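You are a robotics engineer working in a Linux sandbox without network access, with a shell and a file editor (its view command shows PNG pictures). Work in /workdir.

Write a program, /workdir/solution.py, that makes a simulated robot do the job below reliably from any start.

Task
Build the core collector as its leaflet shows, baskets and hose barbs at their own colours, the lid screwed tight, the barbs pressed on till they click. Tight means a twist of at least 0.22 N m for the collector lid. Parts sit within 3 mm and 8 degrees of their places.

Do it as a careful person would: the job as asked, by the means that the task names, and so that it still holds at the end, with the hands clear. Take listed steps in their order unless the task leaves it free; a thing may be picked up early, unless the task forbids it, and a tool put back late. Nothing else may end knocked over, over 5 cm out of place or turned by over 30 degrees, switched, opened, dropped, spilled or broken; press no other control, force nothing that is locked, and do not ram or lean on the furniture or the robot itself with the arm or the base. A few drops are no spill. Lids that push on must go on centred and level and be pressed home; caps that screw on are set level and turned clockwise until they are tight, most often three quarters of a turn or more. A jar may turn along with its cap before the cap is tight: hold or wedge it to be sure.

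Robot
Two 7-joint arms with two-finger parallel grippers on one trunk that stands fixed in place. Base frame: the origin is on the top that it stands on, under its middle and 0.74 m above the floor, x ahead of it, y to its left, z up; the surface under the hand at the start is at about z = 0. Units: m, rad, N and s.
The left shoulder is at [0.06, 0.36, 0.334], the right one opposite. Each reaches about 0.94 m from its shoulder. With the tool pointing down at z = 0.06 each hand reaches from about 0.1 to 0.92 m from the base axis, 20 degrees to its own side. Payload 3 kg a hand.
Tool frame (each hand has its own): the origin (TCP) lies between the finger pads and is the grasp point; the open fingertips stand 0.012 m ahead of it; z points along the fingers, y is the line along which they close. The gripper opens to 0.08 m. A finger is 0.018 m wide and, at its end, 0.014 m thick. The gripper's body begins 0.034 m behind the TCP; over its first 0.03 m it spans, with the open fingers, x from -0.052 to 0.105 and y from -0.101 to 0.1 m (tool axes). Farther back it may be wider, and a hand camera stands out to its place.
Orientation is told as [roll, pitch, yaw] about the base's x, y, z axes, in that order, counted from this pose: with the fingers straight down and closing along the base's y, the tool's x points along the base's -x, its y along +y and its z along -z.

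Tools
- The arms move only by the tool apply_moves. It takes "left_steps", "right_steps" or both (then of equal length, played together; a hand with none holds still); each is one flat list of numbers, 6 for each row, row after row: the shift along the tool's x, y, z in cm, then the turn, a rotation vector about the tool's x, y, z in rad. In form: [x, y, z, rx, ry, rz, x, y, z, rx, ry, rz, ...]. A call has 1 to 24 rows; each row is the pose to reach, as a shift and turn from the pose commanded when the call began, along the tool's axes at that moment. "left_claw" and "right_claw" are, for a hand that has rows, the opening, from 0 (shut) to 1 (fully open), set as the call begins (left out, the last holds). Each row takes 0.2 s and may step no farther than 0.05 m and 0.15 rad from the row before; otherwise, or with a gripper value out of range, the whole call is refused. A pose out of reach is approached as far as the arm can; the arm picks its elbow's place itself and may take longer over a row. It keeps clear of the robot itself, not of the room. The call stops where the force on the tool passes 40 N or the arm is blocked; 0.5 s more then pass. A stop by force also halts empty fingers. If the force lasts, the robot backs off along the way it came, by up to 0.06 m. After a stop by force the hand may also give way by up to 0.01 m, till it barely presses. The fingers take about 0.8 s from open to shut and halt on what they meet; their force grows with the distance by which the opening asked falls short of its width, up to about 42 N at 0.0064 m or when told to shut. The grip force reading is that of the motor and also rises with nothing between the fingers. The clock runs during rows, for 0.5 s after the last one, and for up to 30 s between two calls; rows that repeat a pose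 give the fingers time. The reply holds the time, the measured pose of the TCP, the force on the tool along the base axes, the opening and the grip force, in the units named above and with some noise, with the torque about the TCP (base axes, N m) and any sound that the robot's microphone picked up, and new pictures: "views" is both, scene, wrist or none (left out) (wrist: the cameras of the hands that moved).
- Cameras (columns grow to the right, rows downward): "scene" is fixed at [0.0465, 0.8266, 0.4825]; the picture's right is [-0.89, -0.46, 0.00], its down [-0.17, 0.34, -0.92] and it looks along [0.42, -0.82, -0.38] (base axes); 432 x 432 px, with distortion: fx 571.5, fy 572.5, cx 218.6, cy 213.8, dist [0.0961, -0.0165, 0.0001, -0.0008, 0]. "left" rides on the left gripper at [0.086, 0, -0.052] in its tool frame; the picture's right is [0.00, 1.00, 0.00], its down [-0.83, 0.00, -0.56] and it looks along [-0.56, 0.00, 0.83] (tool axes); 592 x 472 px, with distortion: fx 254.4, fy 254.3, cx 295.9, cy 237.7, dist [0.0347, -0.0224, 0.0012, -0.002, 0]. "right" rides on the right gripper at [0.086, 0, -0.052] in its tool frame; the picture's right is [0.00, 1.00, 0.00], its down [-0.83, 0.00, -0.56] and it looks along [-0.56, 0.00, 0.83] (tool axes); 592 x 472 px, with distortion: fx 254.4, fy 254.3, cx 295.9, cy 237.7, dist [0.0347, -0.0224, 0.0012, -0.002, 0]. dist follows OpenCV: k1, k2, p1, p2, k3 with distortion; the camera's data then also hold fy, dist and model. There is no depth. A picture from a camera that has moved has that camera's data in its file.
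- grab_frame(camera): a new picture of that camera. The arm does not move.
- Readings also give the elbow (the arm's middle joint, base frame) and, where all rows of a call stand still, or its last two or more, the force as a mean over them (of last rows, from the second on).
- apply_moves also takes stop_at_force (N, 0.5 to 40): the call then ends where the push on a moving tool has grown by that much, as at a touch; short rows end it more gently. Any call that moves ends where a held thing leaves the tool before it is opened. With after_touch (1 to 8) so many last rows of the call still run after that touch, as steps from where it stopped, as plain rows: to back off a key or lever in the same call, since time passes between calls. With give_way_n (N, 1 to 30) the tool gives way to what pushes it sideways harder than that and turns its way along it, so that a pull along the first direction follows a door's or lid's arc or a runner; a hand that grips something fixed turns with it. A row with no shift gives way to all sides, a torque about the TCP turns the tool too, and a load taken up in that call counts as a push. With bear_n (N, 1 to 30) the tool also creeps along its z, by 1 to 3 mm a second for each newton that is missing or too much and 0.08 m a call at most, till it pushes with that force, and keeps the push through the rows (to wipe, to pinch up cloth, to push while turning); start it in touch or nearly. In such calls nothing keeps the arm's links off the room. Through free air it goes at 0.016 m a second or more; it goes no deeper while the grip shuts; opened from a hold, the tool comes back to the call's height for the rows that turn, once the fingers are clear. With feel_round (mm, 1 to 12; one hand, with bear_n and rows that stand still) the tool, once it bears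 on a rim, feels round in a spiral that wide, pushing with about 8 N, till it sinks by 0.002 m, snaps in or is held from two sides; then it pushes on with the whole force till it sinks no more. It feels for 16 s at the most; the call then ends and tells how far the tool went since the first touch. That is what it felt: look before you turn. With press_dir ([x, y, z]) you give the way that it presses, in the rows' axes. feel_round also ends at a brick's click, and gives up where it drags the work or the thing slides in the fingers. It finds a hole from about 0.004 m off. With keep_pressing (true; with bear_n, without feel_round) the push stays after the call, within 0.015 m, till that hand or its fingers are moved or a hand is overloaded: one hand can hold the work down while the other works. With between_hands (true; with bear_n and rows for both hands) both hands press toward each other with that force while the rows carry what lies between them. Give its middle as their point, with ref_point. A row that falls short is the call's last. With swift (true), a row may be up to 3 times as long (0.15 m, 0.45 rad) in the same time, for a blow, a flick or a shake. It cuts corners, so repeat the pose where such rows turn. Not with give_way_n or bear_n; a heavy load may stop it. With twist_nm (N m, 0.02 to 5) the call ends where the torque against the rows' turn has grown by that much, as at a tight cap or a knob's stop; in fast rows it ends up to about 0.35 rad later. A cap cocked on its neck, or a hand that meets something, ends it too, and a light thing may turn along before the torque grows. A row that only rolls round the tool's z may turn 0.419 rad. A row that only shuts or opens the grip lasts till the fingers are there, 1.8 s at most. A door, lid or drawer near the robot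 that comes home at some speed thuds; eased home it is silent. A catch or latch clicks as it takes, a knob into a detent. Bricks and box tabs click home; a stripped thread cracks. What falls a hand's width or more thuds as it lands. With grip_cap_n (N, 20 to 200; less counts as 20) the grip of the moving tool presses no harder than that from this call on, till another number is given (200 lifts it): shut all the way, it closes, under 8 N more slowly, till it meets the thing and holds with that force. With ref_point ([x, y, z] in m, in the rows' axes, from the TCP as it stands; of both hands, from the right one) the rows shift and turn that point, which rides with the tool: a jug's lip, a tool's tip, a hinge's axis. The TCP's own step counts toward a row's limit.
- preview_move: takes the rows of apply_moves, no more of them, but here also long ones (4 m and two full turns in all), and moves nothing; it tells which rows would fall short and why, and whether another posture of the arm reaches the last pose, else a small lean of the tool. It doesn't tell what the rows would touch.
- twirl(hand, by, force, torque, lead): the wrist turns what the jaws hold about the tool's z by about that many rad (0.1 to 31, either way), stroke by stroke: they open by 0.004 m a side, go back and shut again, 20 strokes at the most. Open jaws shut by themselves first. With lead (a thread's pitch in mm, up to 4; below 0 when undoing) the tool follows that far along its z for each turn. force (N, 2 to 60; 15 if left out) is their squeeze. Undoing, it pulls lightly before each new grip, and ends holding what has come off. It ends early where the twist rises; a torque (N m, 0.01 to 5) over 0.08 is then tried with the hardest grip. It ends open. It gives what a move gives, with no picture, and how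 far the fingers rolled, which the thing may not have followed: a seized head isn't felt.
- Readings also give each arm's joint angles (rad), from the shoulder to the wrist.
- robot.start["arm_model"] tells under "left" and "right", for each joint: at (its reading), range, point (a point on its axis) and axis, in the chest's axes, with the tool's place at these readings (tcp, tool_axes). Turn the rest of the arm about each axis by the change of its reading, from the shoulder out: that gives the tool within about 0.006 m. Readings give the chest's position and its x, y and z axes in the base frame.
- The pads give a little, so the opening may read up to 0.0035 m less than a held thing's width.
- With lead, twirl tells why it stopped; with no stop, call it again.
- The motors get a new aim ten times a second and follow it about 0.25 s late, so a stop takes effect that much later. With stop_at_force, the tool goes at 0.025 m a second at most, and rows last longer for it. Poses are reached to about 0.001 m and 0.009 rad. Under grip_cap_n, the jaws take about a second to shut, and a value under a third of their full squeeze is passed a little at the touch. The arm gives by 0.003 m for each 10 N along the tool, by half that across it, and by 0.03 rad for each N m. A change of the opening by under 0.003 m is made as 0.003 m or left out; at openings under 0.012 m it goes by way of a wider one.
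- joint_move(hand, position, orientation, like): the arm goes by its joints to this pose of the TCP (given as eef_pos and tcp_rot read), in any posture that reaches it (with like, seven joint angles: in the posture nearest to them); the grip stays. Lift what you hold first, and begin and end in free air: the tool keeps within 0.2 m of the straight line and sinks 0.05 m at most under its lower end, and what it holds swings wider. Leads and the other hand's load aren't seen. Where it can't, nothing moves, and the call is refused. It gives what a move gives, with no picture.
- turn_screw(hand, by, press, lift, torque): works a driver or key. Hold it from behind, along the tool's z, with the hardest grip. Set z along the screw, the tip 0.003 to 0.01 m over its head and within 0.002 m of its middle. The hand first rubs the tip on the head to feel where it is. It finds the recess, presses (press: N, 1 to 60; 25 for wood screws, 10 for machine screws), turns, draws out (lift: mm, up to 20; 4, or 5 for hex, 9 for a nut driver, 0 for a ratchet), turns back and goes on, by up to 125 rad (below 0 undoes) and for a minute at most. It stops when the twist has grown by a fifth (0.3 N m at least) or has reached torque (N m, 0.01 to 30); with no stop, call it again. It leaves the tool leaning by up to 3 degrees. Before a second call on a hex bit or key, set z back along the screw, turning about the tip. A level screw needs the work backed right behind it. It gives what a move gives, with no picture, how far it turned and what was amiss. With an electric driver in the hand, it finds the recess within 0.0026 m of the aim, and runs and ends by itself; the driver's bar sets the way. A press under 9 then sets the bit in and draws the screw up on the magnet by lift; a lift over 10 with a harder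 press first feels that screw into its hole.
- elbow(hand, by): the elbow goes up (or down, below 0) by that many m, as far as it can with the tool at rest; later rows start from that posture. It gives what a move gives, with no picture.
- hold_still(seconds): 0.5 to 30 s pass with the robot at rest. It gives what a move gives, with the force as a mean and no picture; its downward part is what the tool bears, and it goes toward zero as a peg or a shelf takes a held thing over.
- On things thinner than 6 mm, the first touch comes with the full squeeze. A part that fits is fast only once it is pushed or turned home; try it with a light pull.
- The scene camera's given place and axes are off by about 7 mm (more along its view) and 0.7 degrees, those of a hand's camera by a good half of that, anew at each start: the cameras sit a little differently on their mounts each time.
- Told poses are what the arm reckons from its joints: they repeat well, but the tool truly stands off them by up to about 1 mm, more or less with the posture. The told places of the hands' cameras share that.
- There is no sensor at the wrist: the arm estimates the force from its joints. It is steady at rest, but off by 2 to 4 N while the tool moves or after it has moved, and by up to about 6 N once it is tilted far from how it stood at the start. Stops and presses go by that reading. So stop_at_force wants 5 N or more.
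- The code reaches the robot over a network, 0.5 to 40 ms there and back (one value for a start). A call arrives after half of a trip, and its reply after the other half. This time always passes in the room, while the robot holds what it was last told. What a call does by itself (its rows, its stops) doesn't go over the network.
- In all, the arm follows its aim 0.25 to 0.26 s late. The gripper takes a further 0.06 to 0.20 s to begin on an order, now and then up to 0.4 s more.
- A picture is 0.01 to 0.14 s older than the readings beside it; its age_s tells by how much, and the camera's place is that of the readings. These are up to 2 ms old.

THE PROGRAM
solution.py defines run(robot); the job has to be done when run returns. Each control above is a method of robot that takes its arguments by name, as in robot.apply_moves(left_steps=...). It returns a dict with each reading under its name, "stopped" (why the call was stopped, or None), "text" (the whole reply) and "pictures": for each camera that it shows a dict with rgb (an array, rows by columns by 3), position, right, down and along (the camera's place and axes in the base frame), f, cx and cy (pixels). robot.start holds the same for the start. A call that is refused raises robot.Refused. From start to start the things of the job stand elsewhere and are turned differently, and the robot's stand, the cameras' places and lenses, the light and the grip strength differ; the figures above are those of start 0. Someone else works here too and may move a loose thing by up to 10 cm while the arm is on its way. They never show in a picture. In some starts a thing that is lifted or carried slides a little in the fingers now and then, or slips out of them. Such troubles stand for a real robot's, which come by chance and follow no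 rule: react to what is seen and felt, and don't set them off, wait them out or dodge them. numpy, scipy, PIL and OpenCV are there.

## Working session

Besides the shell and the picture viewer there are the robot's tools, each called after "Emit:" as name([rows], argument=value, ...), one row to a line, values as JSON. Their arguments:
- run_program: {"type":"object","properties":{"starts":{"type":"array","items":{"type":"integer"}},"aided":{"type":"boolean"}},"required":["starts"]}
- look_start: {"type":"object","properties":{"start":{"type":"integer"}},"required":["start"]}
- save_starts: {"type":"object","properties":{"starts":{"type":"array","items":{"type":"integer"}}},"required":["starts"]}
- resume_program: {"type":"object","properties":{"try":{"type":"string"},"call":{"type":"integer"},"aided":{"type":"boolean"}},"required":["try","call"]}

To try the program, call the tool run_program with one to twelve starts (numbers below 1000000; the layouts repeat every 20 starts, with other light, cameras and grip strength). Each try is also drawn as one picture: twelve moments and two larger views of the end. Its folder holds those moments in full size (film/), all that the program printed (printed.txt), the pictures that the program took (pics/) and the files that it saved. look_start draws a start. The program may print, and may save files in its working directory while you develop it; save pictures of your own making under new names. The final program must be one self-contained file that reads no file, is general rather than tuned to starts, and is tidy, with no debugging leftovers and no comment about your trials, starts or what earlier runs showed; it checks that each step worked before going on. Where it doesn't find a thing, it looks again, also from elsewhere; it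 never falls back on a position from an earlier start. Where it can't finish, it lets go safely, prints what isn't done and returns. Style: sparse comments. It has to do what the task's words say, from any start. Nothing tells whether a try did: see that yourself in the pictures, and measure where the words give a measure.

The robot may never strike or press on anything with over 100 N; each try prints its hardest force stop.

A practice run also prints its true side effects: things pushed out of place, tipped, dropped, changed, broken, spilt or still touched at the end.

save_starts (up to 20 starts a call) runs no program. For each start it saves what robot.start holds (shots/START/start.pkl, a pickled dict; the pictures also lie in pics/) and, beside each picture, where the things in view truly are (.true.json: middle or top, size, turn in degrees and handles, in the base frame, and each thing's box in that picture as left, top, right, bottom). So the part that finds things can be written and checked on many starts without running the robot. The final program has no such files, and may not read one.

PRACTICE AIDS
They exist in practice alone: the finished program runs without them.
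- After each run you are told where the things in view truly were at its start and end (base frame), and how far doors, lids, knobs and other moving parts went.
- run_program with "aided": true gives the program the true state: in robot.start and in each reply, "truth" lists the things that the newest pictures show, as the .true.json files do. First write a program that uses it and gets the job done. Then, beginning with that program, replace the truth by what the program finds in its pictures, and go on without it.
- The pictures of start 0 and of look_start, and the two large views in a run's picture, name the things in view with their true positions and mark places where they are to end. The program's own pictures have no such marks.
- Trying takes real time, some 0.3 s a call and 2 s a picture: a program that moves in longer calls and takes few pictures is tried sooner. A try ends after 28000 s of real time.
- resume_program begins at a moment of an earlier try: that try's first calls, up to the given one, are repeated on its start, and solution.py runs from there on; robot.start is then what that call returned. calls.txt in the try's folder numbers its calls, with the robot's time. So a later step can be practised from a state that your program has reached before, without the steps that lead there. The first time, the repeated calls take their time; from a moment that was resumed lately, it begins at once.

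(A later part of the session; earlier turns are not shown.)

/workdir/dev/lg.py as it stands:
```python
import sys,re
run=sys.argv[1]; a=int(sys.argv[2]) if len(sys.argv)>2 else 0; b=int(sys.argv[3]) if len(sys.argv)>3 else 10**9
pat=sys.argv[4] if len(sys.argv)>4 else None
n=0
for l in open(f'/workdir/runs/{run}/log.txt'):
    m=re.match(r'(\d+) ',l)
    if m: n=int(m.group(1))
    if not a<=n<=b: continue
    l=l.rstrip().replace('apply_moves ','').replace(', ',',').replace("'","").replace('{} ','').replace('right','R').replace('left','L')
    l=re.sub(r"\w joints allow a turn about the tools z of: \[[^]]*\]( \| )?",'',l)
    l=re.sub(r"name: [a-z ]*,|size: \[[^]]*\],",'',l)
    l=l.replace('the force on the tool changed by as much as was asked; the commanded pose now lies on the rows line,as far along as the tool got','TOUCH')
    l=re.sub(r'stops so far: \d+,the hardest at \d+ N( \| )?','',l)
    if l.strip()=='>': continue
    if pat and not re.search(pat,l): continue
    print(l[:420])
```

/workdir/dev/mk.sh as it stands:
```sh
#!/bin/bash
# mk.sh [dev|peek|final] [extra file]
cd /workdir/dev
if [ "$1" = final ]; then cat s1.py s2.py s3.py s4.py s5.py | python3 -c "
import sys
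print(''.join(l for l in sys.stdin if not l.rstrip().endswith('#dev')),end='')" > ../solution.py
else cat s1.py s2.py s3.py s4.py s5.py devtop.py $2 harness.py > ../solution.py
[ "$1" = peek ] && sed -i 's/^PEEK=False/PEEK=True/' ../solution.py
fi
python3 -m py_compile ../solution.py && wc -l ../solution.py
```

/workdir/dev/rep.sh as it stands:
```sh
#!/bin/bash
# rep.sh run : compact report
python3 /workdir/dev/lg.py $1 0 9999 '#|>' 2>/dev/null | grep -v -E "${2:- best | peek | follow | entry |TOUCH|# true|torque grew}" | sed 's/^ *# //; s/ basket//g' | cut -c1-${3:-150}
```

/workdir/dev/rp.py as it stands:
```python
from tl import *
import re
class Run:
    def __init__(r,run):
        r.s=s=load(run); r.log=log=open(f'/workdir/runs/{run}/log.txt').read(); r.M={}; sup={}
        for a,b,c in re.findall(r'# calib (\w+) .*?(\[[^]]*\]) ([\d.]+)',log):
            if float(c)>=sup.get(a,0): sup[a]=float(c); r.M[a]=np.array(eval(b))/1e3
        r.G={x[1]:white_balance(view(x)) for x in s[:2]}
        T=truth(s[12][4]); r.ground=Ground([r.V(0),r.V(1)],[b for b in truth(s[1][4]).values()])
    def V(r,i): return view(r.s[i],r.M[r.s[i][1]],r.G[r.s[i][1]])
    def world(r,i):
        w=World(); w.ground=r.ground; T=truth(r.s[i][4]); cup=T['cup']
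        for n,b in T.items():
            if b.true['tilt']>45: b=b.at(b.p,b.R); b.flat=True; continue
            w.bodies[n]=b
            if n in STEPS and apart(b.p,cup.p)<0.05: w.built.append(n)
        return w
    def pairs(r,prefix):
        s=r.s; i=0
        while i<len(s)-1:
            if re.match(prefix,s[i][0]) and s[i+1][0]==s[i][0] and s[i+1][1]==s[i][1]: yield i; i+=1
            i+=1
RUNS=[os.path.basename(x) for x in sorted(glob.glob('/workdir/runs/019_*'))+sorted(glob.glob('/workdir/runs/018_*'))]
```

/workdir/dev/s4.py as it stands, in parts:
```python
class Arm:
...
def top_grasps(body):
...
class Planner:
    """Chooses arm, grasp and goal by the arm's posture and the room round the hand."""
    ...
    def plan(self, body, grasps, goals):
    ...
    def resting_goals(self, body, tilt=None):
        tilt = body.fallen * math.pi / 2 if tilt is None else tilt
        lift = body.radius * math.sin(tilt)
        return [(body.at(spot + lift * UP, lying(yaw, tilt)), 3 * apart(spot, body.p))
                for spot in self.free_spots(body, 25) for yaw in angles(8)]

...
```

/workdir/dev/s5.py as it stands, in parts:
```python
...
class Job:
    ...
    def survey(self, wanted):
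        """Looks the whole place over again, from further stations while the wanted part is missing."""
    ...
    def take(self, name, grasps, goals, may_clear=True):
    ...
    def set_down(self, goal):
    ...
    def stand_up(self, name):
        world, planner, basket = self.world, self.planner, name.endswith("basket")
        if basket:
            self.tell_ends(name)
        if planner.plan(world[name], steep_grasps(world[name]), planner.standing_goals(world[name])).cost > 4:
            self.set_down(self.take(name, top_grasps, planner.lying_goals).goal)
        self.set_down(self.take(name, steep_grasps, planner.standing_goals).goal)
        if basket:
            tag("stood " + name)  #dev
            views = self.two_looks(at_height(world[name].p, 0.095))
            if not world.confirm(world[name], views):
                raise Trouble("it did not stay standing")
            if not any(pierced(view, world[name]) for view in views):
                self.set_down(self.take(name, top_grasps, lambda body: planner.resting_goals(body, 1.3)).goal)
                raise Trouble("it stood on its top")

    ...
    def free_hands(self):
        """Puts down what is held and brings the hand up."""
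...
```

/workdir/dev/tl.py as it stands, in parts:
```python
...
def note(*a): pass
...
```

Emit:
run_program(starts=[1,5,12,19], aided=true)

```text
start 1: the program ran to its end; ended at 607 s after 303 calls; force stops 0; side effects: none; picture: runs/023_start1/film.png
truly, at the start (base frame, m): sieve disc middle [0.242, 0.153, 0.019], turned 157.0 degrees; basket carousel middle [0.407, 0.237, 0.02], turned -82.0 degrees; red core basket middle [0.39, -0.02, 0.031], turned -90.0 degrees; orange core basket middle [0.422, 0.107, 0.031], turned 47.0 degrees; yellow core basket middle [0.433, -0.114, 0.031], turned -132.0 degrees; green core basket middle [0.39, 0.06, 0.031], turned -90.0 degrees; blue core basket middle [0.39, -0.06, 0.031], turned -90.0 degrees; purple core basket middle [0.39, 0.02, 0.031], turned -90.0 degrees; seal ring middle [0.265, -0.205, 0.012], turned -90.0 degrees; collector lid middle [0.425, -0.205, 0.035], turned -90.0 degrees; vacuum hose barb middle [0.45, 0.03, 0.025], turned -90.0 degrees; probe hose barb middle [0.45, -0.03, 0.025], turned -90.0 degrees; yellow sorting bin middle [0.6, 0.395, 0.028], turned -90.0 degrees; core collector leaflet middle [0.62, 0.0, 0.133], turned -90.0 degrees; grey sorting bin middle [0.6, -0.395, 0.028], turned -90.0 degrees; blue sorting bin middle [0.6, 0.55, 0.028], turned -90.0 degrees
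truly, at the end (base frame, m): sieve disc middle [0.242, 0.153, 0.019], turned 157.0 degrees; basket carousel middle [0.407, 0.237, 0.02], turned -82.0 degrees; red core basket middle [0.33, 0.101, 0.031], turned -90.0 degrees; orange core basket middle [0.422, 0.107, 0.031], turned 47.0 degrees; yellow core basket middle [0.433, -0.114, 0.031], turned -132.0 degrees; green core basket middle [0.48, 0.07, 0.031], turned -90.0 degrees; blue core basket middle [0.33, -0.111, 0.031], turned -90.0 degrees; purple core basket middle [0.36, 0.16, 0.031], turned -90.0 degrees; seal ring middle [0.265, -0.205, 0.012], turned -90.0 degrees; collector lid middle [0.425, -0.205, 0.035], turned -90.0 degrees; vacuum hose barb middle [0.45, 0.03, 0.025], turned -90.0 degrees; probe hose barb middle [0.45, -0.03, 0.025], turned -90.0 degrees; core collector board middle [0.345, 0.0, 0.009], turned -90.0 degrees; core collector leaflet middle [0.62, 0.0, 0.133], turned -90.0 degrees; collector cup middle [0.27, 0.0, 0.038], turned -90.0 degrees; yellow sorting bin middle [0.6, 0.395, 0.028], turned -90.0 degrees

start 5: the program ran to its end; ended at 636 s after 311 calls; force stops 0; side effects: none; picture: runs/023_start5/film.png
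truly, at the start (base frame, m): sieve disc middle [0.238, 0.277, 0.019], turned 31.0 degrees; basket carousel middle [0.392, 0.252, 0.02], turned -87.0 degrees; red core basket middle [0.39, 0.03, 0.031], turned -90.0 degrees; orange core basket middle [0.328, 0.161, 0.031], turned -102.0 degrees; yellow core basket middle [0.341, -0.069, 0.031], turned -178.0 degrees; green core basket middle [0.39, 0.11, 0.031], turned -90.0 degrees; blue core basket middle [0.303, -0.042, 0.031], turned -86.0 degrees; purple core basket middle [0.39, 0.07, 0.031], turned -90.0 degrees; seal ring middle [0.265, -0.155, 0.012], turned -90.0 degrees; collector lid middle [0.418, -0.175, 0.035], turned 100.0 degrees; vacuum hose barb middle [0.435, 0.109, 0.017], turned 163.0 degrees; probe hose barb middle [0.442, -0.007, 0.017], turned -34.0 degrees; core collector leaflet middle [0.62, 0.05, 0.133], turned -90.0 degrees; yellow sorting bin middle [0.6, 0.445, 0.028], turned -90.0 degrees; grey sorting bin middle [0.6, -0.345, 0.028], turned -90.0 degrees; core collector board middle [0.345, 0.05, 0.009], turned -90.0 degrees
truly, at the end (base frame, m): sieve disc middle [0.238, 0.277, 0.019], turned 31.0 degrees; basket carousel middle [0.392, 0.252, 0.02], turned -86.0 degrees; red core basket middle [0.451, 0.04, 0.031], turned -90.0 degrees; orange core basket middle [0.328, 0.161, 0.031], turned -102.0 degrees; yellow core basket middle [0.341, -0.069, 0.031], turned -178.0 degrees; green core basket middle [0.481, 0.07, 0.031], turned -90.0 degrees; blue core basket middle [0.299, -0.05, 0.031], turned -86.0 degrees; purple core basket middle [0.451, 0.159, 0.031], turned -89.0 degrees; seal ring middle [0.265, -0.155, 0.012], turned -90.0 degrees; collector lid middle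 [0.418, -0.175, 0.035], turned 100.0 degrees; vacuum hose barb middle [0.435, 0.107, 0.016], turned -107.0 degrees; probe hose barb middle [0.441, -0.009, 0.016], turned -123.0 degrees; core collector board middle [0.345, 0.05, 0.009], turned -90.0 degrees; core collector leaflet middle [0.62, 0.05, 0.133], turned -90.0 degrees; collector cup middle [0.27, 0.05, 0.038], turned -90.0 degrees; grey sorting bin middle [0.6, -0.345, 0.028], turned -90.0 degrees

start 12: the program ran to its end; ended at 519 s after 253 calls; force stops 0; side effects: none; picture: runs/023_start12/film.png
truly, at the start (base frame, m): sieve disc middle [0.241, 0.225, 0.019], turned -48.0 degrees; basket carousel middle [0.421, 0.165, 0.02], turned 10.0 degrees; red core basket middle [0.39, -0.02, 0.031], turned -90.0 degrees; orange core basket middle [0.333, 0.117, 0.031], turned 137.0 degrees; yellow core basket middle [0.363, -0.102, 0.031], turned 144.0 degrees; green core basket middle [0.39, 0.06, 0.031], turned -90.0 degrees; blue core basket middle [0.429, -0.085, 0.031], turned -26.0 degrees; purple core basket middle [0.39, 0.02, 0.031], turned -90.0 degrees; collector lid middle [0.427, -0.225, 0.035], turned -176.0 degrees; vacuum hose barb middle [0.45, 0.003, 0.017], turned -113.0 degrees; probe hose barb middle [0.45, -0.03, 0.025], turned -90.0 degrees; core collector leaflet middle [0.62, 0.0, 0.133], turned -90.0 degrees; grey sorting bin middle [0.6, -0.395, 0.028], turned -90.0 degrees; yellow sorting bin middle [0.6, 0.395, 0.028], turned -90.0 degrees; teal sorting bin middle [0.6, -0.55, 0.028], turned -90.0 degrees; core collector board middle [0.345, 0.0, 0.009], turned -90.0 degrees
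truly, at the end (base frame, m): sieve disc middle [0.241, 0.225, 0.019], turned -48.0 degrees; basket carousel middle [0.421, 0.165, 0.02], turned 10.0 degrees; red core basket middle [0.449, 0.07, 0.031], turned -103.0 degrees; orange core basket middle [0.333, 0.117, 0.031], turned 137.0 degrees; yellow core basket middle [0.363, -0.102, 0.031], turned 145.0 degrees; green core basket middle [0.48, 0.101, 0.031], turned -90.0 degrees; blue core basket middle [0.45, -0.081, 0.031], turned -26.0 degrees; purple core basket middle [0.33, 0.159, 0.031], turned -90.0 degrees; seal ring middle [0.265, -0.205, 0.012], turned -90.0 degrees; collector lid middle [0.427, -0.225, 0.035], turned -176.0 degrees; vacuum hose barb middle [0.448, 0.004, 0.016], turned 163.0 degrees; probe hose barb middle [0.45, -0.03, 0.025], turned -90.0 degrees; core collector board middle [0.345, 0.0, 0.009], turned -90.0 degrees; core collector leaflet middle [0.62, 0.0, 0.133], turned -90.0 degrees; collector cup middle [0.27, 0.0, 0.038], turned -90.0 degrees; grey sorting bin middle [0.6, -0.395, 0.028], turned -90.0 degrees

start 19: the program ran to its end; ended at 686 s after 332 calls; force stops 0; side effects: none; picture: runs/023_start19/film.png
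truly, at the start (base frame, m): sieve disc middle [0.275, 0.249, 0.019], turned -99.0 degrees; basket carousel middle [0.429, 0.236, 0.02], turned -180.0 degrees; red core basket middle [0.39, -0.02, 0.031], turned -90.0 degrees; orange core basket middle [0.341, 0.151, 0.031], turned 106.0 degrees; yellow core basket middle [0.39, -0.1, 0.031], turned -90.0 degrees; green core basket middle [0.39, 0.06, 0.031], turned -90.0 degrees; blue core basket middle [0.39, -0.06, 0.031], turned -90.0 degrees; purple core basket middle [0.39, 0.02, 0.031], turned -90.0 degrees; seal ring middle [0.265, -0.205, 0.012], turned -90.0 degrees; collector lid middle [0.425, -0.205, 0.035], turned -90.0 degrees; vacuum hose barb middle [0.465, 0.047, 0.017], turned 173.0 degrees; probe hose barb middle [0.45, -0.03, 0.025], turned -90.0 degrees; yellow sorting bin middle [0.6, 0.395, 0.028], turned -90.0 degrees; core collector leaflet middle [0.62, 0.0, 0.133], turned -90.0 degrees; blue sorting bin middle [0.6, 0.55, 0.028], turned -90.0 degrees; grey sorting bin middle [0.6, -0.395, 0.028], turned -90.0 degrees
truly, at the end (base frame, m): sieve disc middle [0.275, 0.249, 0.019], turned -99.0 degrees; basket carousel middle [0.429, 0.236, 0.02], turned -180.0 degrees; red core basket middle [0.45, -0.081, 0.031], turned -90.0 degrees; orange core basket middle [0.341, 0.151, 0.031], turned 106.0 degrees; yellow core basket middle [0.39, -0.1, 0.031], turned -90.0 degrees; green core basket middle [0.45, 0.1, 0.031], turned -89.0 degrees; blue core basket middle [0.331, -0.11, 0.031], turned -90.0 degrees; purple core basket middle [0.33, 0.099, 0.031], turned -90.0 degrees; seal ring middle [0.265, -0.205, 0.012], turned -90.0 degrees; collector lid middle [0.425, -0.205, 0.035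], turned -90.0 degrees; vacuum hose barb middle [0.464, 0.045, 0.016], turned -98.0 degrees; probe hose barb middle [0.45, -0.03, 0.025], turned -90.0 degrees; core collector board middle [0.345, 0.0, 0.009], turned -90.0 degrees; core collector leaflet middle [0.62, 0.0, 0.133], turned -90.0 degrees; collector cup middle [0.27, 0.0, 0.038], turned -90.0 degrees; yellow sorting bin middle [0.6, 0.395, 0.028], turned -90.0 degrees
```

```bash
cd /workdir/dev && ./rep.sh 023_start1 ' best | peek | follow | entry |TOUCH|calib' 200 | head -12; cat > t18.py <<'EOF'
from rp import *
r=Run('023_start1'); w=r.world(1); w.ground=r.ground
class Rb: start=r.s[0][3]|{'text':'','stopped':None,'chest position':[0,0,.334]}
arms=[Arm(Rb,s) for s in ('left','right')]; P=Planner(w,arms); b=w['red basket']
for tilt in (0.5,0.7,0.9,1.0,1.1,1.2,1.3):
    p=P.plan(b,top_grasps(b),P.resting_goals(b,tilt)); print(tilt,p.cost,p.goal and (p.grasp.p,p.grasp.R[:,2]))
EOF
python3 t18.py
```

```text
plan red(389.6,-20.2,8.0 t0 |e -0.4,-0.2,0.0 T0) R 1.0 [0.0,0.0,45.0] 0.03 goal [330.0,100.0,8.0]
plan red(330.7,100.0,8.0 t0 |e -0.3,-0.0,-0.0 T0) R 0.6 [0.0,0.0,45.0] 0.03 goal [330.0,100.0,8.0]
plan red(330.2,100.8,8.0 t0 |e 0.2,-0.2,-0.0 T0) R 0.6 [0.0,0.0,45.0] 0.03 goal [330.0,100.0,8.0]
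plan red(330.6,99.9,8.0 t0 |e 0.6,-0.1,-0.0 T0) R 0.6 [0.0,0.0,45.0] 0.03 goal [330.0,100.0,8.0]
TROUBLE it is seen somewhere else each time
found red(329.8,100.8,8.0 t0 |e -0.2,-0.2,0.0 T0)
result red(329.8,100.8,8.0 t0 |e -0.2,-0.2,0.0 T0)
plan blue(389.9,-60.6,8.0 t0 |e -0.1,-0.6,0.0 T0) L 0.8 [0.0,0.0,45.0] 0.03 goal [330.0,-110.0,8.0]
plan blue(330.0,-109.8,8.0 t0 |e 0.0,0.2,0.0 T0) L 0.6 [0.0,0.0,45.0] 0.03 goal [330.0,-110.0,8.0]
plan blue(329.8,-109.9,8.0 t0 |e -0.2,0.1,-0.0 T0) L 0.6 [0.0,0.0,45.0] 0.03 goal [330.0,-110.0,8.0]
plan blue(329.9,-109.8,8.0 t0 |e 0.9,0.2,0.0 T0) L 0.6 [0.0,0.0,45.0] 0.03 goal [330.0,-110.0,8.0]
TROUBLE it is seen somewhere else each time
0.5 1.1474486277268416 (array([0.  , 0.  , 0.04]), array([ 0.,  0., -1.]))
0.7 1.1738954476246843 (array([0.  , 0.  , 0.04]), array([ 0.,  0., -1.]))
0.9 inf None
1.0 inf None
1.1 inf None
1.2 inf None
1.3 inf None
```

```bash
cd /workdir/dev && sed -i 's/resting_goals(body, 1.3)/resting_goals(body, 0.7)/' s5.py && cat > e13.py <<'EOF'
_prepare=Job.prepare
def prepare(job,station):
    _prepare(job,station)
    for name in [("red basket","blue basket"),("purple basket","green basket"),("yellow basket","blue basket")][int(abs(job.arms[0].mount[0])*1e5)%3]:
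        try:
            job.set_down(job.take(name, top_grasps, lambda body: job.planner.resting_goals(body, 0.7)).goal)
        except Trouble as t:
            note('TROUBLE',t); job.free_hands()
        job.survey(name); note('found',job.world[name])
Job.prepare=prepare
EOF
./mk.sh peek e13.py
```

```text
1539 ../solution.py
```

Emit:
run_program(starts=[1,5,12,19,3,8], aided=true)

```text
start 1: the program ran to its end; ended at 1135 s after 768 calls; force stops 0; side effects: none; picture: runs/024_start1/film.png
truly, at the start (base frame, m): sieve disc middle [0.242, 0.153, 0.019], turned 157.0 degrees; basket carousel middle [0.407, 0.237, 0.02], turned -82.0 degrees; red core basket middle [0.39, -0.02, 0.031], turned -90.0 degrees; orange core basket middle [0.422, 0.107, 0.031], turned 47.0 degrees; yellow core basket middle [0.433, -0.114, 0.031], turned -132.0 degrees; green core basket middle [0.39, 0.06, 0.031], turned -90.0 degrees; blue core basket middle [0.39, -0.06, 0.031], turned -90.0 degrees; purple core basket middle [0.39, 0.02, 0.031], turned -90.0 degrees; seal ring middle [0.265, -0.205, 0.012], turned -90.0 degrees; collector lid middle [0.425, -0.205, 0.035], turned -90.0 degrees; vacuum hose barb middle [0.45, 0.03, 0.025], turned -90.0 degrees; probe hose barb middle [0.45, -0.03, 0.025], turned -90.0 degrees; yellow sorting bin middle [0.6, 0.395, 0.028], turned -90.0 degrees; core collector leaflet middle [0.62, 0.0, 0.133], turned -90.0 degrees; grey sorting bin middle [0.6, -0.395, 0.028], turned -90.0 degrees; blue sorting bin middle [0.6, 0.55, 0.028], turned -90.0 degrees
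truly, at the end (base frame, m): basket carousel middle [0.27, -0.003, 0.054], turned -93.0 degrees; red core basket middle [0.267, -0.038, 0.047], turned -93.0 degrees; orange core basket middle [0.299, -0.022, 0.047], turned 44.0 degrees; yellow core basket middle [0.301, 0.014, 0.047], turned -156.0 degrees; green core basket middle [0.271, 0.033, 0.047], turned -33.0 degrees; blue core basket middle [0.24, 0.017, 0.047], turned -93.0 degrees; purple core basket middle [0.237, -0.019, 0.047], turned -33.0 degrees; seal ring middle [0.268, -0.003, 0.042], turned -94.0 degrees; collector lid middle [0.27, -0.003, 0.073], turned -124.0 degrees; vacuum hose barb middle [0.244, -0.041, 0.099], turned -93.0 degrees; probe hose barb middle [0.296, 0.035, 0.099], turned -91.0 degrees; collector cup middle [0.27, -0.003, 0.038], turned -93.0 degrees; core collector board middle [0.345, 0.0, 0.009], turned -90.0 degrees; core collector leaflet middle [0.62, 0.0, 0.133], turned -90.0 degrees; teal sorting bin middle [0.6, -0.55, 0.028], turned -90.0 degrees
purple basket: the part has slipped out.
green basket: the part has slipped out.
blue barb: the part has slipped out.
The collector is built.

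start 5: the program ran to its end; ended at 401 s after 267 calls; force stops 0; side effects: none; picture: runs/024_start5/film.png
truly, at the start (base frame, m): sieve disc middle [0.238, 0.277, 0.019], turned 31.0 degrees; basket carousel middle [0.392, 0.252, 0.02], turned -87.0 degrees; red core basket middle [0.39, 0.03, 0.031], turned -90.0 degrees; orange core basket middle [0.328, 0.161, 0.031], turned -102.0 degrees; yellow core basket middle [0.341, -0.069, 0.031], turned -178.0 degrees; green core basket middle [0.39, 0.11, 0.031], turned -90.0 degrees; blue core basket middle [0.303, -0.042, 0.031], turned -86.0 degrees; purple core basket middle [0.39, 0.07, 0.031], turned -90.0 degrees; seal ring middle [0.265, -0.155, 0.012], turned -90.0 degrees; collector lid middle [0.418, -0.175, 0.035], turned 100.0 degrees; vacuum hose barb middle [0.435, 0.109, 0.017], turned 163.0 degrees; probe hose barb middle [0.442, -0.007, 0.017], turned -34.0 degrees; core collector leaflet middle [0.62, 0.05, 0.133], turned -90.0 degrees; yellow sorting bin middle [0.6, 0.445, 0.028], turned -90.0 degrees; grey sorting bin middle [0.6, -0.345, 0.028], turned -90.0 degrees; core collector board middle [0.345, 0.05, 0.009], turned -90.0 degrees
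truly, at the end (base frame, m): sieve disc middle [0.27, 0.051, 0.031], turned 38.0 degrees; basket carousel middle [0.27, 0.051, 0.054], turned -91.0 degrees; red core basket middle [0.269, 0.015, 0.047], turned -75.0 degrees; orange core basket middle [0.301, 0.033, 0.047], turned -101.0 degrees; yellow core basket middle [0.302, 0.068, 0.047], turned -148.0 degrees; green core basket middle [0.319, 0.203, 0.017], turned -106.0 degrees; blue core basket middle [0.303, -0.042, 0.031], turned -86.0 degrees; purple core basket middle [0.486, 0.042, 0.017], turned -173.0 degrees; seal ring middle [0.265, -0.155, 0.012], turned -90.0 degrees; collector lid middle [0.418, -0.175, 0.035], turned 100.0 degrees; vacuum hose barb middle [0.435, 0.107, 0.016], turned -107.0 degrees; probe hose barb middle [0.441, -0.009, 0.016], turned -123.0 degrees; core collector board middle [0.345, 0.05, 0.009], turned -90.0 degrees; core collector leaflet middle [0.62, 0.05, 0.133], turned -90.0 degrees; collector cup middle [0.27, 0.05, 0.038], turned -90.0 degrees; grey sorting bin middle [0.6, -0.345, 0.028], turned -90.0 degrees
purple basket: there is no room to grasp the purple basket.
purple basket: there is no room to grasp the purple basket.
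purple basket: there is no room to grasp the purple basket.
purple basket: there is no room to grasp the purple basket.
purple basket: there is no room to grasp the purple basket.
purple basket: there is no room to grasp the purple basket.
Stopped: purple basket failed 6 times.
Not done: purple basket, blue basket, green basket, ring, lid, green barb, blue barb.

start 12: the program ran to its end; ended at 956 s after 666 calls; force stops 0; side effects: none; picture: runs/024_start12/film.png
truly, at the start (base frame, m): sieve disc middle [0.241, 0.225, 0.019], turned -48.0 degrees; basket carousel middle [0.421, 0.165, 0.02], turned 10.0 degrees; red core basket middle [0.39, -0.02, 0.031], turned -90.0 degrees; orange core basket middle [0.333, 0.117, 0.031], turned 137.0 degrees; yellow core basket middle [0.363, -0.102, 0.031], turned 144.0 degrees; green core basket middle [0.39, 0.06, 0.031], turned -90.0 degrees; blue core basket middle [0.429, -0.085, 0.031], turned -26.0 degrees; purple core basket middle [0.39, 0.02, 0.031], turned -90.0 degrees; collector lid middle [0.427, -0.225, 0.035], turned -176.0 degrees; vacuum hose barb middle [0.45, 0.003, 0.017], turned -113.0 degrees; probe hose barb middle [0.45, -0.03, 0.025], turned -90.0 degrees; core collector leaflet middle [0.62, 0.0, 0.133], turned -90.0 degrees; grey sorting bin middle [0.6, -0.395, 0.028], turned -90.0 degrees; yellow sorting bin middle [0.6, 0.395, 0.028], turned -90.0 degrees; teal sorting bin middle [0.6, -0.55, 0.028], turned -90.0 degrees; core collector board middle [0.345, 0.0, 0.009], turned -90.0 degrees
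truly, at the end (base frame, m): sieve disc middle [0.269, 0.001, 0.031], turned -36.0 degrees; basket carousel middle [0.27, 0.001, 0.054], turned -90.0 degrees; red core basket middle [0.269, -0.035, 0.047], turned -75.0 degrees; orange core basket middle [0.301, -0.017, 0.047], turned 137.0 degrees; yellow core basket middle [0.301, 0.019, 0.047], turned 144.0 degrees; green core basket middle [0.27, 0.037, 0.047], turned -114.0 degrees; blue core basket middle [0.238, 0.019, 0.047], turned -26.0 degrees; purple core basket middle [0.238, -0.017, 0.047], turned 146.0 degrees; seal ring middle [0.27, 0.0, 0.042], turned -107.0 degrees; collector lid middle [0.269, 0.001, 0.073], turned -91.0 degrees; vacuum hose barb middle [0.269, -0.045, 0.099], turned 57.0 degrees; probe hose barb middle [0.27, 0.047, 0.099], turned -89.0 degrees; collector cup middle [0.269, 0.001, 0.038], turned -90.0 degrees; core collector board middle [0.345, 0.0, 0.009], turned -90.0 degrees; core collector leaflet middle [0.62, 0.0, 0.133], turned -90.0 degrees; blue sorting bin middle [0.6, 0.55, 0.028], turned -90.0 degrees
The collector is built.

start 19: the program ran to its end; ended at 377 s after 229 calls; force stops 0; side effects: none; picture: runs/024_start19/film.png
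truly, at the start (base frame, m): sieve disc middle [0.275, 0.249, 0.019], turned -99.0 degrees; basket carousel middle [0.429, 0.236, 0.02], turned -180.0 degrees; red core basket middle [0.39, -0.02, 0.031], turned -90.0 degrees; orange core basket middle [0.341, 0.151, 0.031], turned 106.0 degrees; yellow core basket middle [0.39, -0.1, 0.031], turned -90.0 degrees; green core basket middle [0.39, 0.06, 0.031], turned -90.0 degrees; blue core basket middle [0.39, -0.06, 0.031], turned -90.0 degrees; purple core basket middle [0.39, 0.02, 0.031], turned -90.0 degrees; seal ring middle [0.265, -0.205, 0.012], turned -90.0 degrees; collector lid middle [0.425, -0.205, 0.035], turned -90.0 degrees; vacuum hose barb middle [0.465, 0.047, 0.017], turned 173.0 degrees; probe hose barb middle [0.45, -0.03, 0.025], turned -90.0 degrees; yellow sorting bin middle [0.6, 0.395, 0.028], turned -90.0 degrees; core collector leaflet middle [0.62, 0.0, 0.133], turned -90.0 degrees; blue sorting bin middle [0.6, 0.55, 0.028], turned -90.0 degrees; grey sorting bin middle [0.6, -0.395, 0.028], turned -90.0 degrees
truly, at the end (base frame, m): sieve disc middle [0.27, 0.0, 0.031], turned -99.0 degrees; basket carousel middle [0.27, 0.0, 0.054], turned -89.0 degrees; red core basket middle [0.238, -0.116, 0.017], turned -99.0 degrees; orange core basket middle [0.356, 0.167, 0.017], turned 108.0 degrees; yellow core basket middle [0.301, 0.018, 0.047], turned -120.0 degrees; green core basket middle [0.39, 0.06, 0.031], turned -90.0 degrees; blue core basket middle [0.365, 0.147, 0.016], turned 105.0 degrees; purple core basket middle [0.39, 0.02, 0.031], turned -90.0 degrees; seal ring middle [0.265, -0.205, 0.012], turned -90.0 degrees; collector lid middle [0.425, -0.205, 0.035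], turned -90.0 degrees; vacuum hose barb middle [0.464, 0.045, 0.016], turned -98.0 degrees; probe hose barb middle [0.45, -0.03, 0.025], turned -90.0 degrees; core collector board middle [0.345, 0.0, 0.009], turned -90.0 degrees; core collector leaflet middle [0.62, 0.0, 0.133], turned -90.0 degrees; collector cup middle [0.27, 0.0, 0.038], turned -90.0 degrees; yellow sorting bin middle [0.6, 0.395, 0.028], turned -90.0 degrees
carousel: the part has slipped out.
orange basket: there is no room to grasp the blue basket.
orange basket: there is no room to grasp the blue basket.
orange basket: there is no room to grasp the blue basket.
orange basket: there is no room to grasp the blue basket.
orange basket: there is no room to grasp the blue basket.
orange basket: there is no room to grasp the blue basket.
Stopped: orange basket failed 6 times.
Not done: orange basket, red basket, purple basket, blue basket, green basket, ring, lid, green barb, blue barb.

start 3: the program ran to its end; ended at 366 s after 243 calls; force stops 0; side effects: none; picture: runs/024_start3/film.png
truly, at the start (base frame, m): sieve disc middle [0.259, 0.178, 0.019], turned -66.0 degrees; basket carousel middle [0.415, 0.215, 0.02], turned -55.0 degrees; red core basket middle [0.39, -0.02, 0.031], turned -90.0 degrees; orange core basket middle [0.39, 0.1, 0.031], turned -90.0 degrees; yellow core basket middle [0.433, -0.105, 0.031], turned 97.0 degrees; green core basket middle [0.39, 0.06, 0.031], turned -90.0 degrees; blue core basket middle [0.39, -0.06, 0.031], turned -90.0 degrees; purple core basket middle [0.39, 0.02, 0.031], turned -90.0 degrees; seal ring middle [0.27, -0.168, 0.012], turned -102.0 degrees; collector lid middle [0.425, -0.205, 0.035], turned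 -90.0 degrees; vacuum hose barb middle [0.45, 0.03, 0.025], turned -90.0 degrees; probe hose barb middle [0.45, -0.03, 0.025], turned -90.0 degrees; core collector leaflet middle [0.62, 0.0, 0.133], turned -90.0 degrees; grey sorting bin middle [0.6, -0.395, 0.028], turned -90.0 degrees; yellow sorting bin middle [0.6, 0.395, 0.028], turned -90.0 degrees; teal sorting bin middle [0.6, -0.55, 0.028], turned -90.0 degrees
truly, at the end (base frame, m): sieve disc middle [0.27, 0.0, 0.031], turned -66.0 degrees; basket carousel middle [0.27, 0.0, 0.054], turned -91.0 degrees; red core basket middle [0.158, -0.444, 0.009], turned 40.0 degrees; orange core basket middle [0.3, -0.018, 0.047], turned -90.0 degrees; yellow core basket middle [0.301, 0.017, 0.047], turned 67.0 degrees; green core basket middle [0.39, 0.06, 0.031], turned -90.0 degrees; blue core basket middle [0.351, -0.1, 0.017], turned -134.0 degrees; purple core basket middle [0.39, 0.02, 0.031], turned -90.0 degrees; seal ring middle [0.27, -0.168, 0.012], turned -102.0 degrees; collector lid middle [0.425, -0.205, 0.035], turned -90.0 degrees; vacuum hose barb middle [0.45, 0.03, 0.025], turned -90.0 degrees; probe hose barb middle [0.45, -0.03, 0.025], turned -90.0 degrees; core collector board middle [0.345, 0.0, 0.009], turned -90.0 degrees; core collector leaflet middle [0.62, 0.0, 0.133], turned -90.0 degrees; collector cup middle [0.27, 0.0, 0.038], turned -90.0 degrees; grey sorting bin middle [0.6, -0.395, 0.028], turned -90.0 degrees
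red basket: there is no room to grasp the red basket.
red basket: there is no room to grasp the red basket.
red basket: there is no room to grasp the red basket.
red basket: there is no room to grasp the red basket.
red basket: there is no room to grasp the red basket.
red basket: there is no room to grasp the red basket.
Stopped: red basket failed 6 times.
Not done: red basket, purple basket, blue basket, green basket, ring, lid, green barb, blue barb.

start 8: the program ran to its end; ended at 1151 s after 749 calls; force stops 0; side effects: none; picture: runs/024_start8/film.png
truly, at the start (base frame, m): sieve disc middle [0.179, 0.163, 0.019], turned 92.0 degrees; basket carousel middle [0.402, 0.188, 0.02], turned -63.0 degrees; red core basket middle [0.39, -0.12, 0.031], turned -90.0 degrees; orange core basket middle [0.302, -0.003, 0.031], turned -163.0 degrees; yellow core basket middle [0.39, -0.2, 0.031], turned -90.0 degrees; green core basket middle [0.39, -0.04, 0.031], turned -90.0 degrees; blue core basket middle [0.39, -0.16, 0.031], turned -90.0 degrees; purple core basket middle [0.39, -0.08, 0.031], turned -90.0 degrees; seal ring middle [0.265, -0.305, 0.012], turned -90.0 degrees; collector lid middle [0.425, -0.305, 0.035], turned -90.0 degrees; vacuum hose barb middle [0.437, -0.043, 0.017], turned -172.0 degrees; probe hose barb middle [0.459, -0.122, 0.017], turned 136.0 degrees; core collector leaflet middle [0.622, -0.073, 0.133], turned -90.0 degrees; core collector board middle [0.345, -0.1, 0.009], turned -90.0 degrees; grey sorting bin middle [0.6, -0.495, 0.028], turned -90.0 degrees; yellow sorting bin middle [0.6, 0.295, 0.028], turned -90.0 degrees
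truly, at the end (base frame, m): sieve disc middle [0.269, -0.101, 0.031], turned 128.0 degrees; basket carousel middle [0.269, -0.101, 0.054], turned -91.0 degrees; red core basket middle [0.269, -0.137, 0.047], turned -179.0 degrees; orange core basket middle [0.299, -0.119, 0.047], turned -148.0 degrees; yellow core basket middle [0.3, -0.083, 0.047], turned -120.0 degrees; green core basket middle [0.269, -0.065, 0.047], turned -90.0 degrees; blue core basket middle [0.238, -0.082, 0.047], turned 123.0 degrees; purple core basket middle [0.237, -0.118, 0.047], turned -90.0 degrees; seal ring middle [0.268, -0.101, 0.042], turned -121.0 degrees; collector lid middle [0.268, -0.1, 0.073], turned -91.0 degrees; vacuum hose barb middle [0.267, -0.146, 0.099], turned 58.0 degrees; probe hose barb middle [0.269, -0.054, 0.099], turned -60.0 degrees; collector cup middle [0.268, -0.1, 0.038], turned -90.0 degrees; core collector board middle [0.345, -0.1, 0.009], turned -90.0 degrees; core collector leaflet middle [0.622, -0.073, 0.133], turned -90.0 degrees; teal sorting bin middle [0.6, -0.65, 0.028], turned -90.0 degrees
ring: a pose is out of reach.
ring: a pose is out of reach.
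The collector is built.
```

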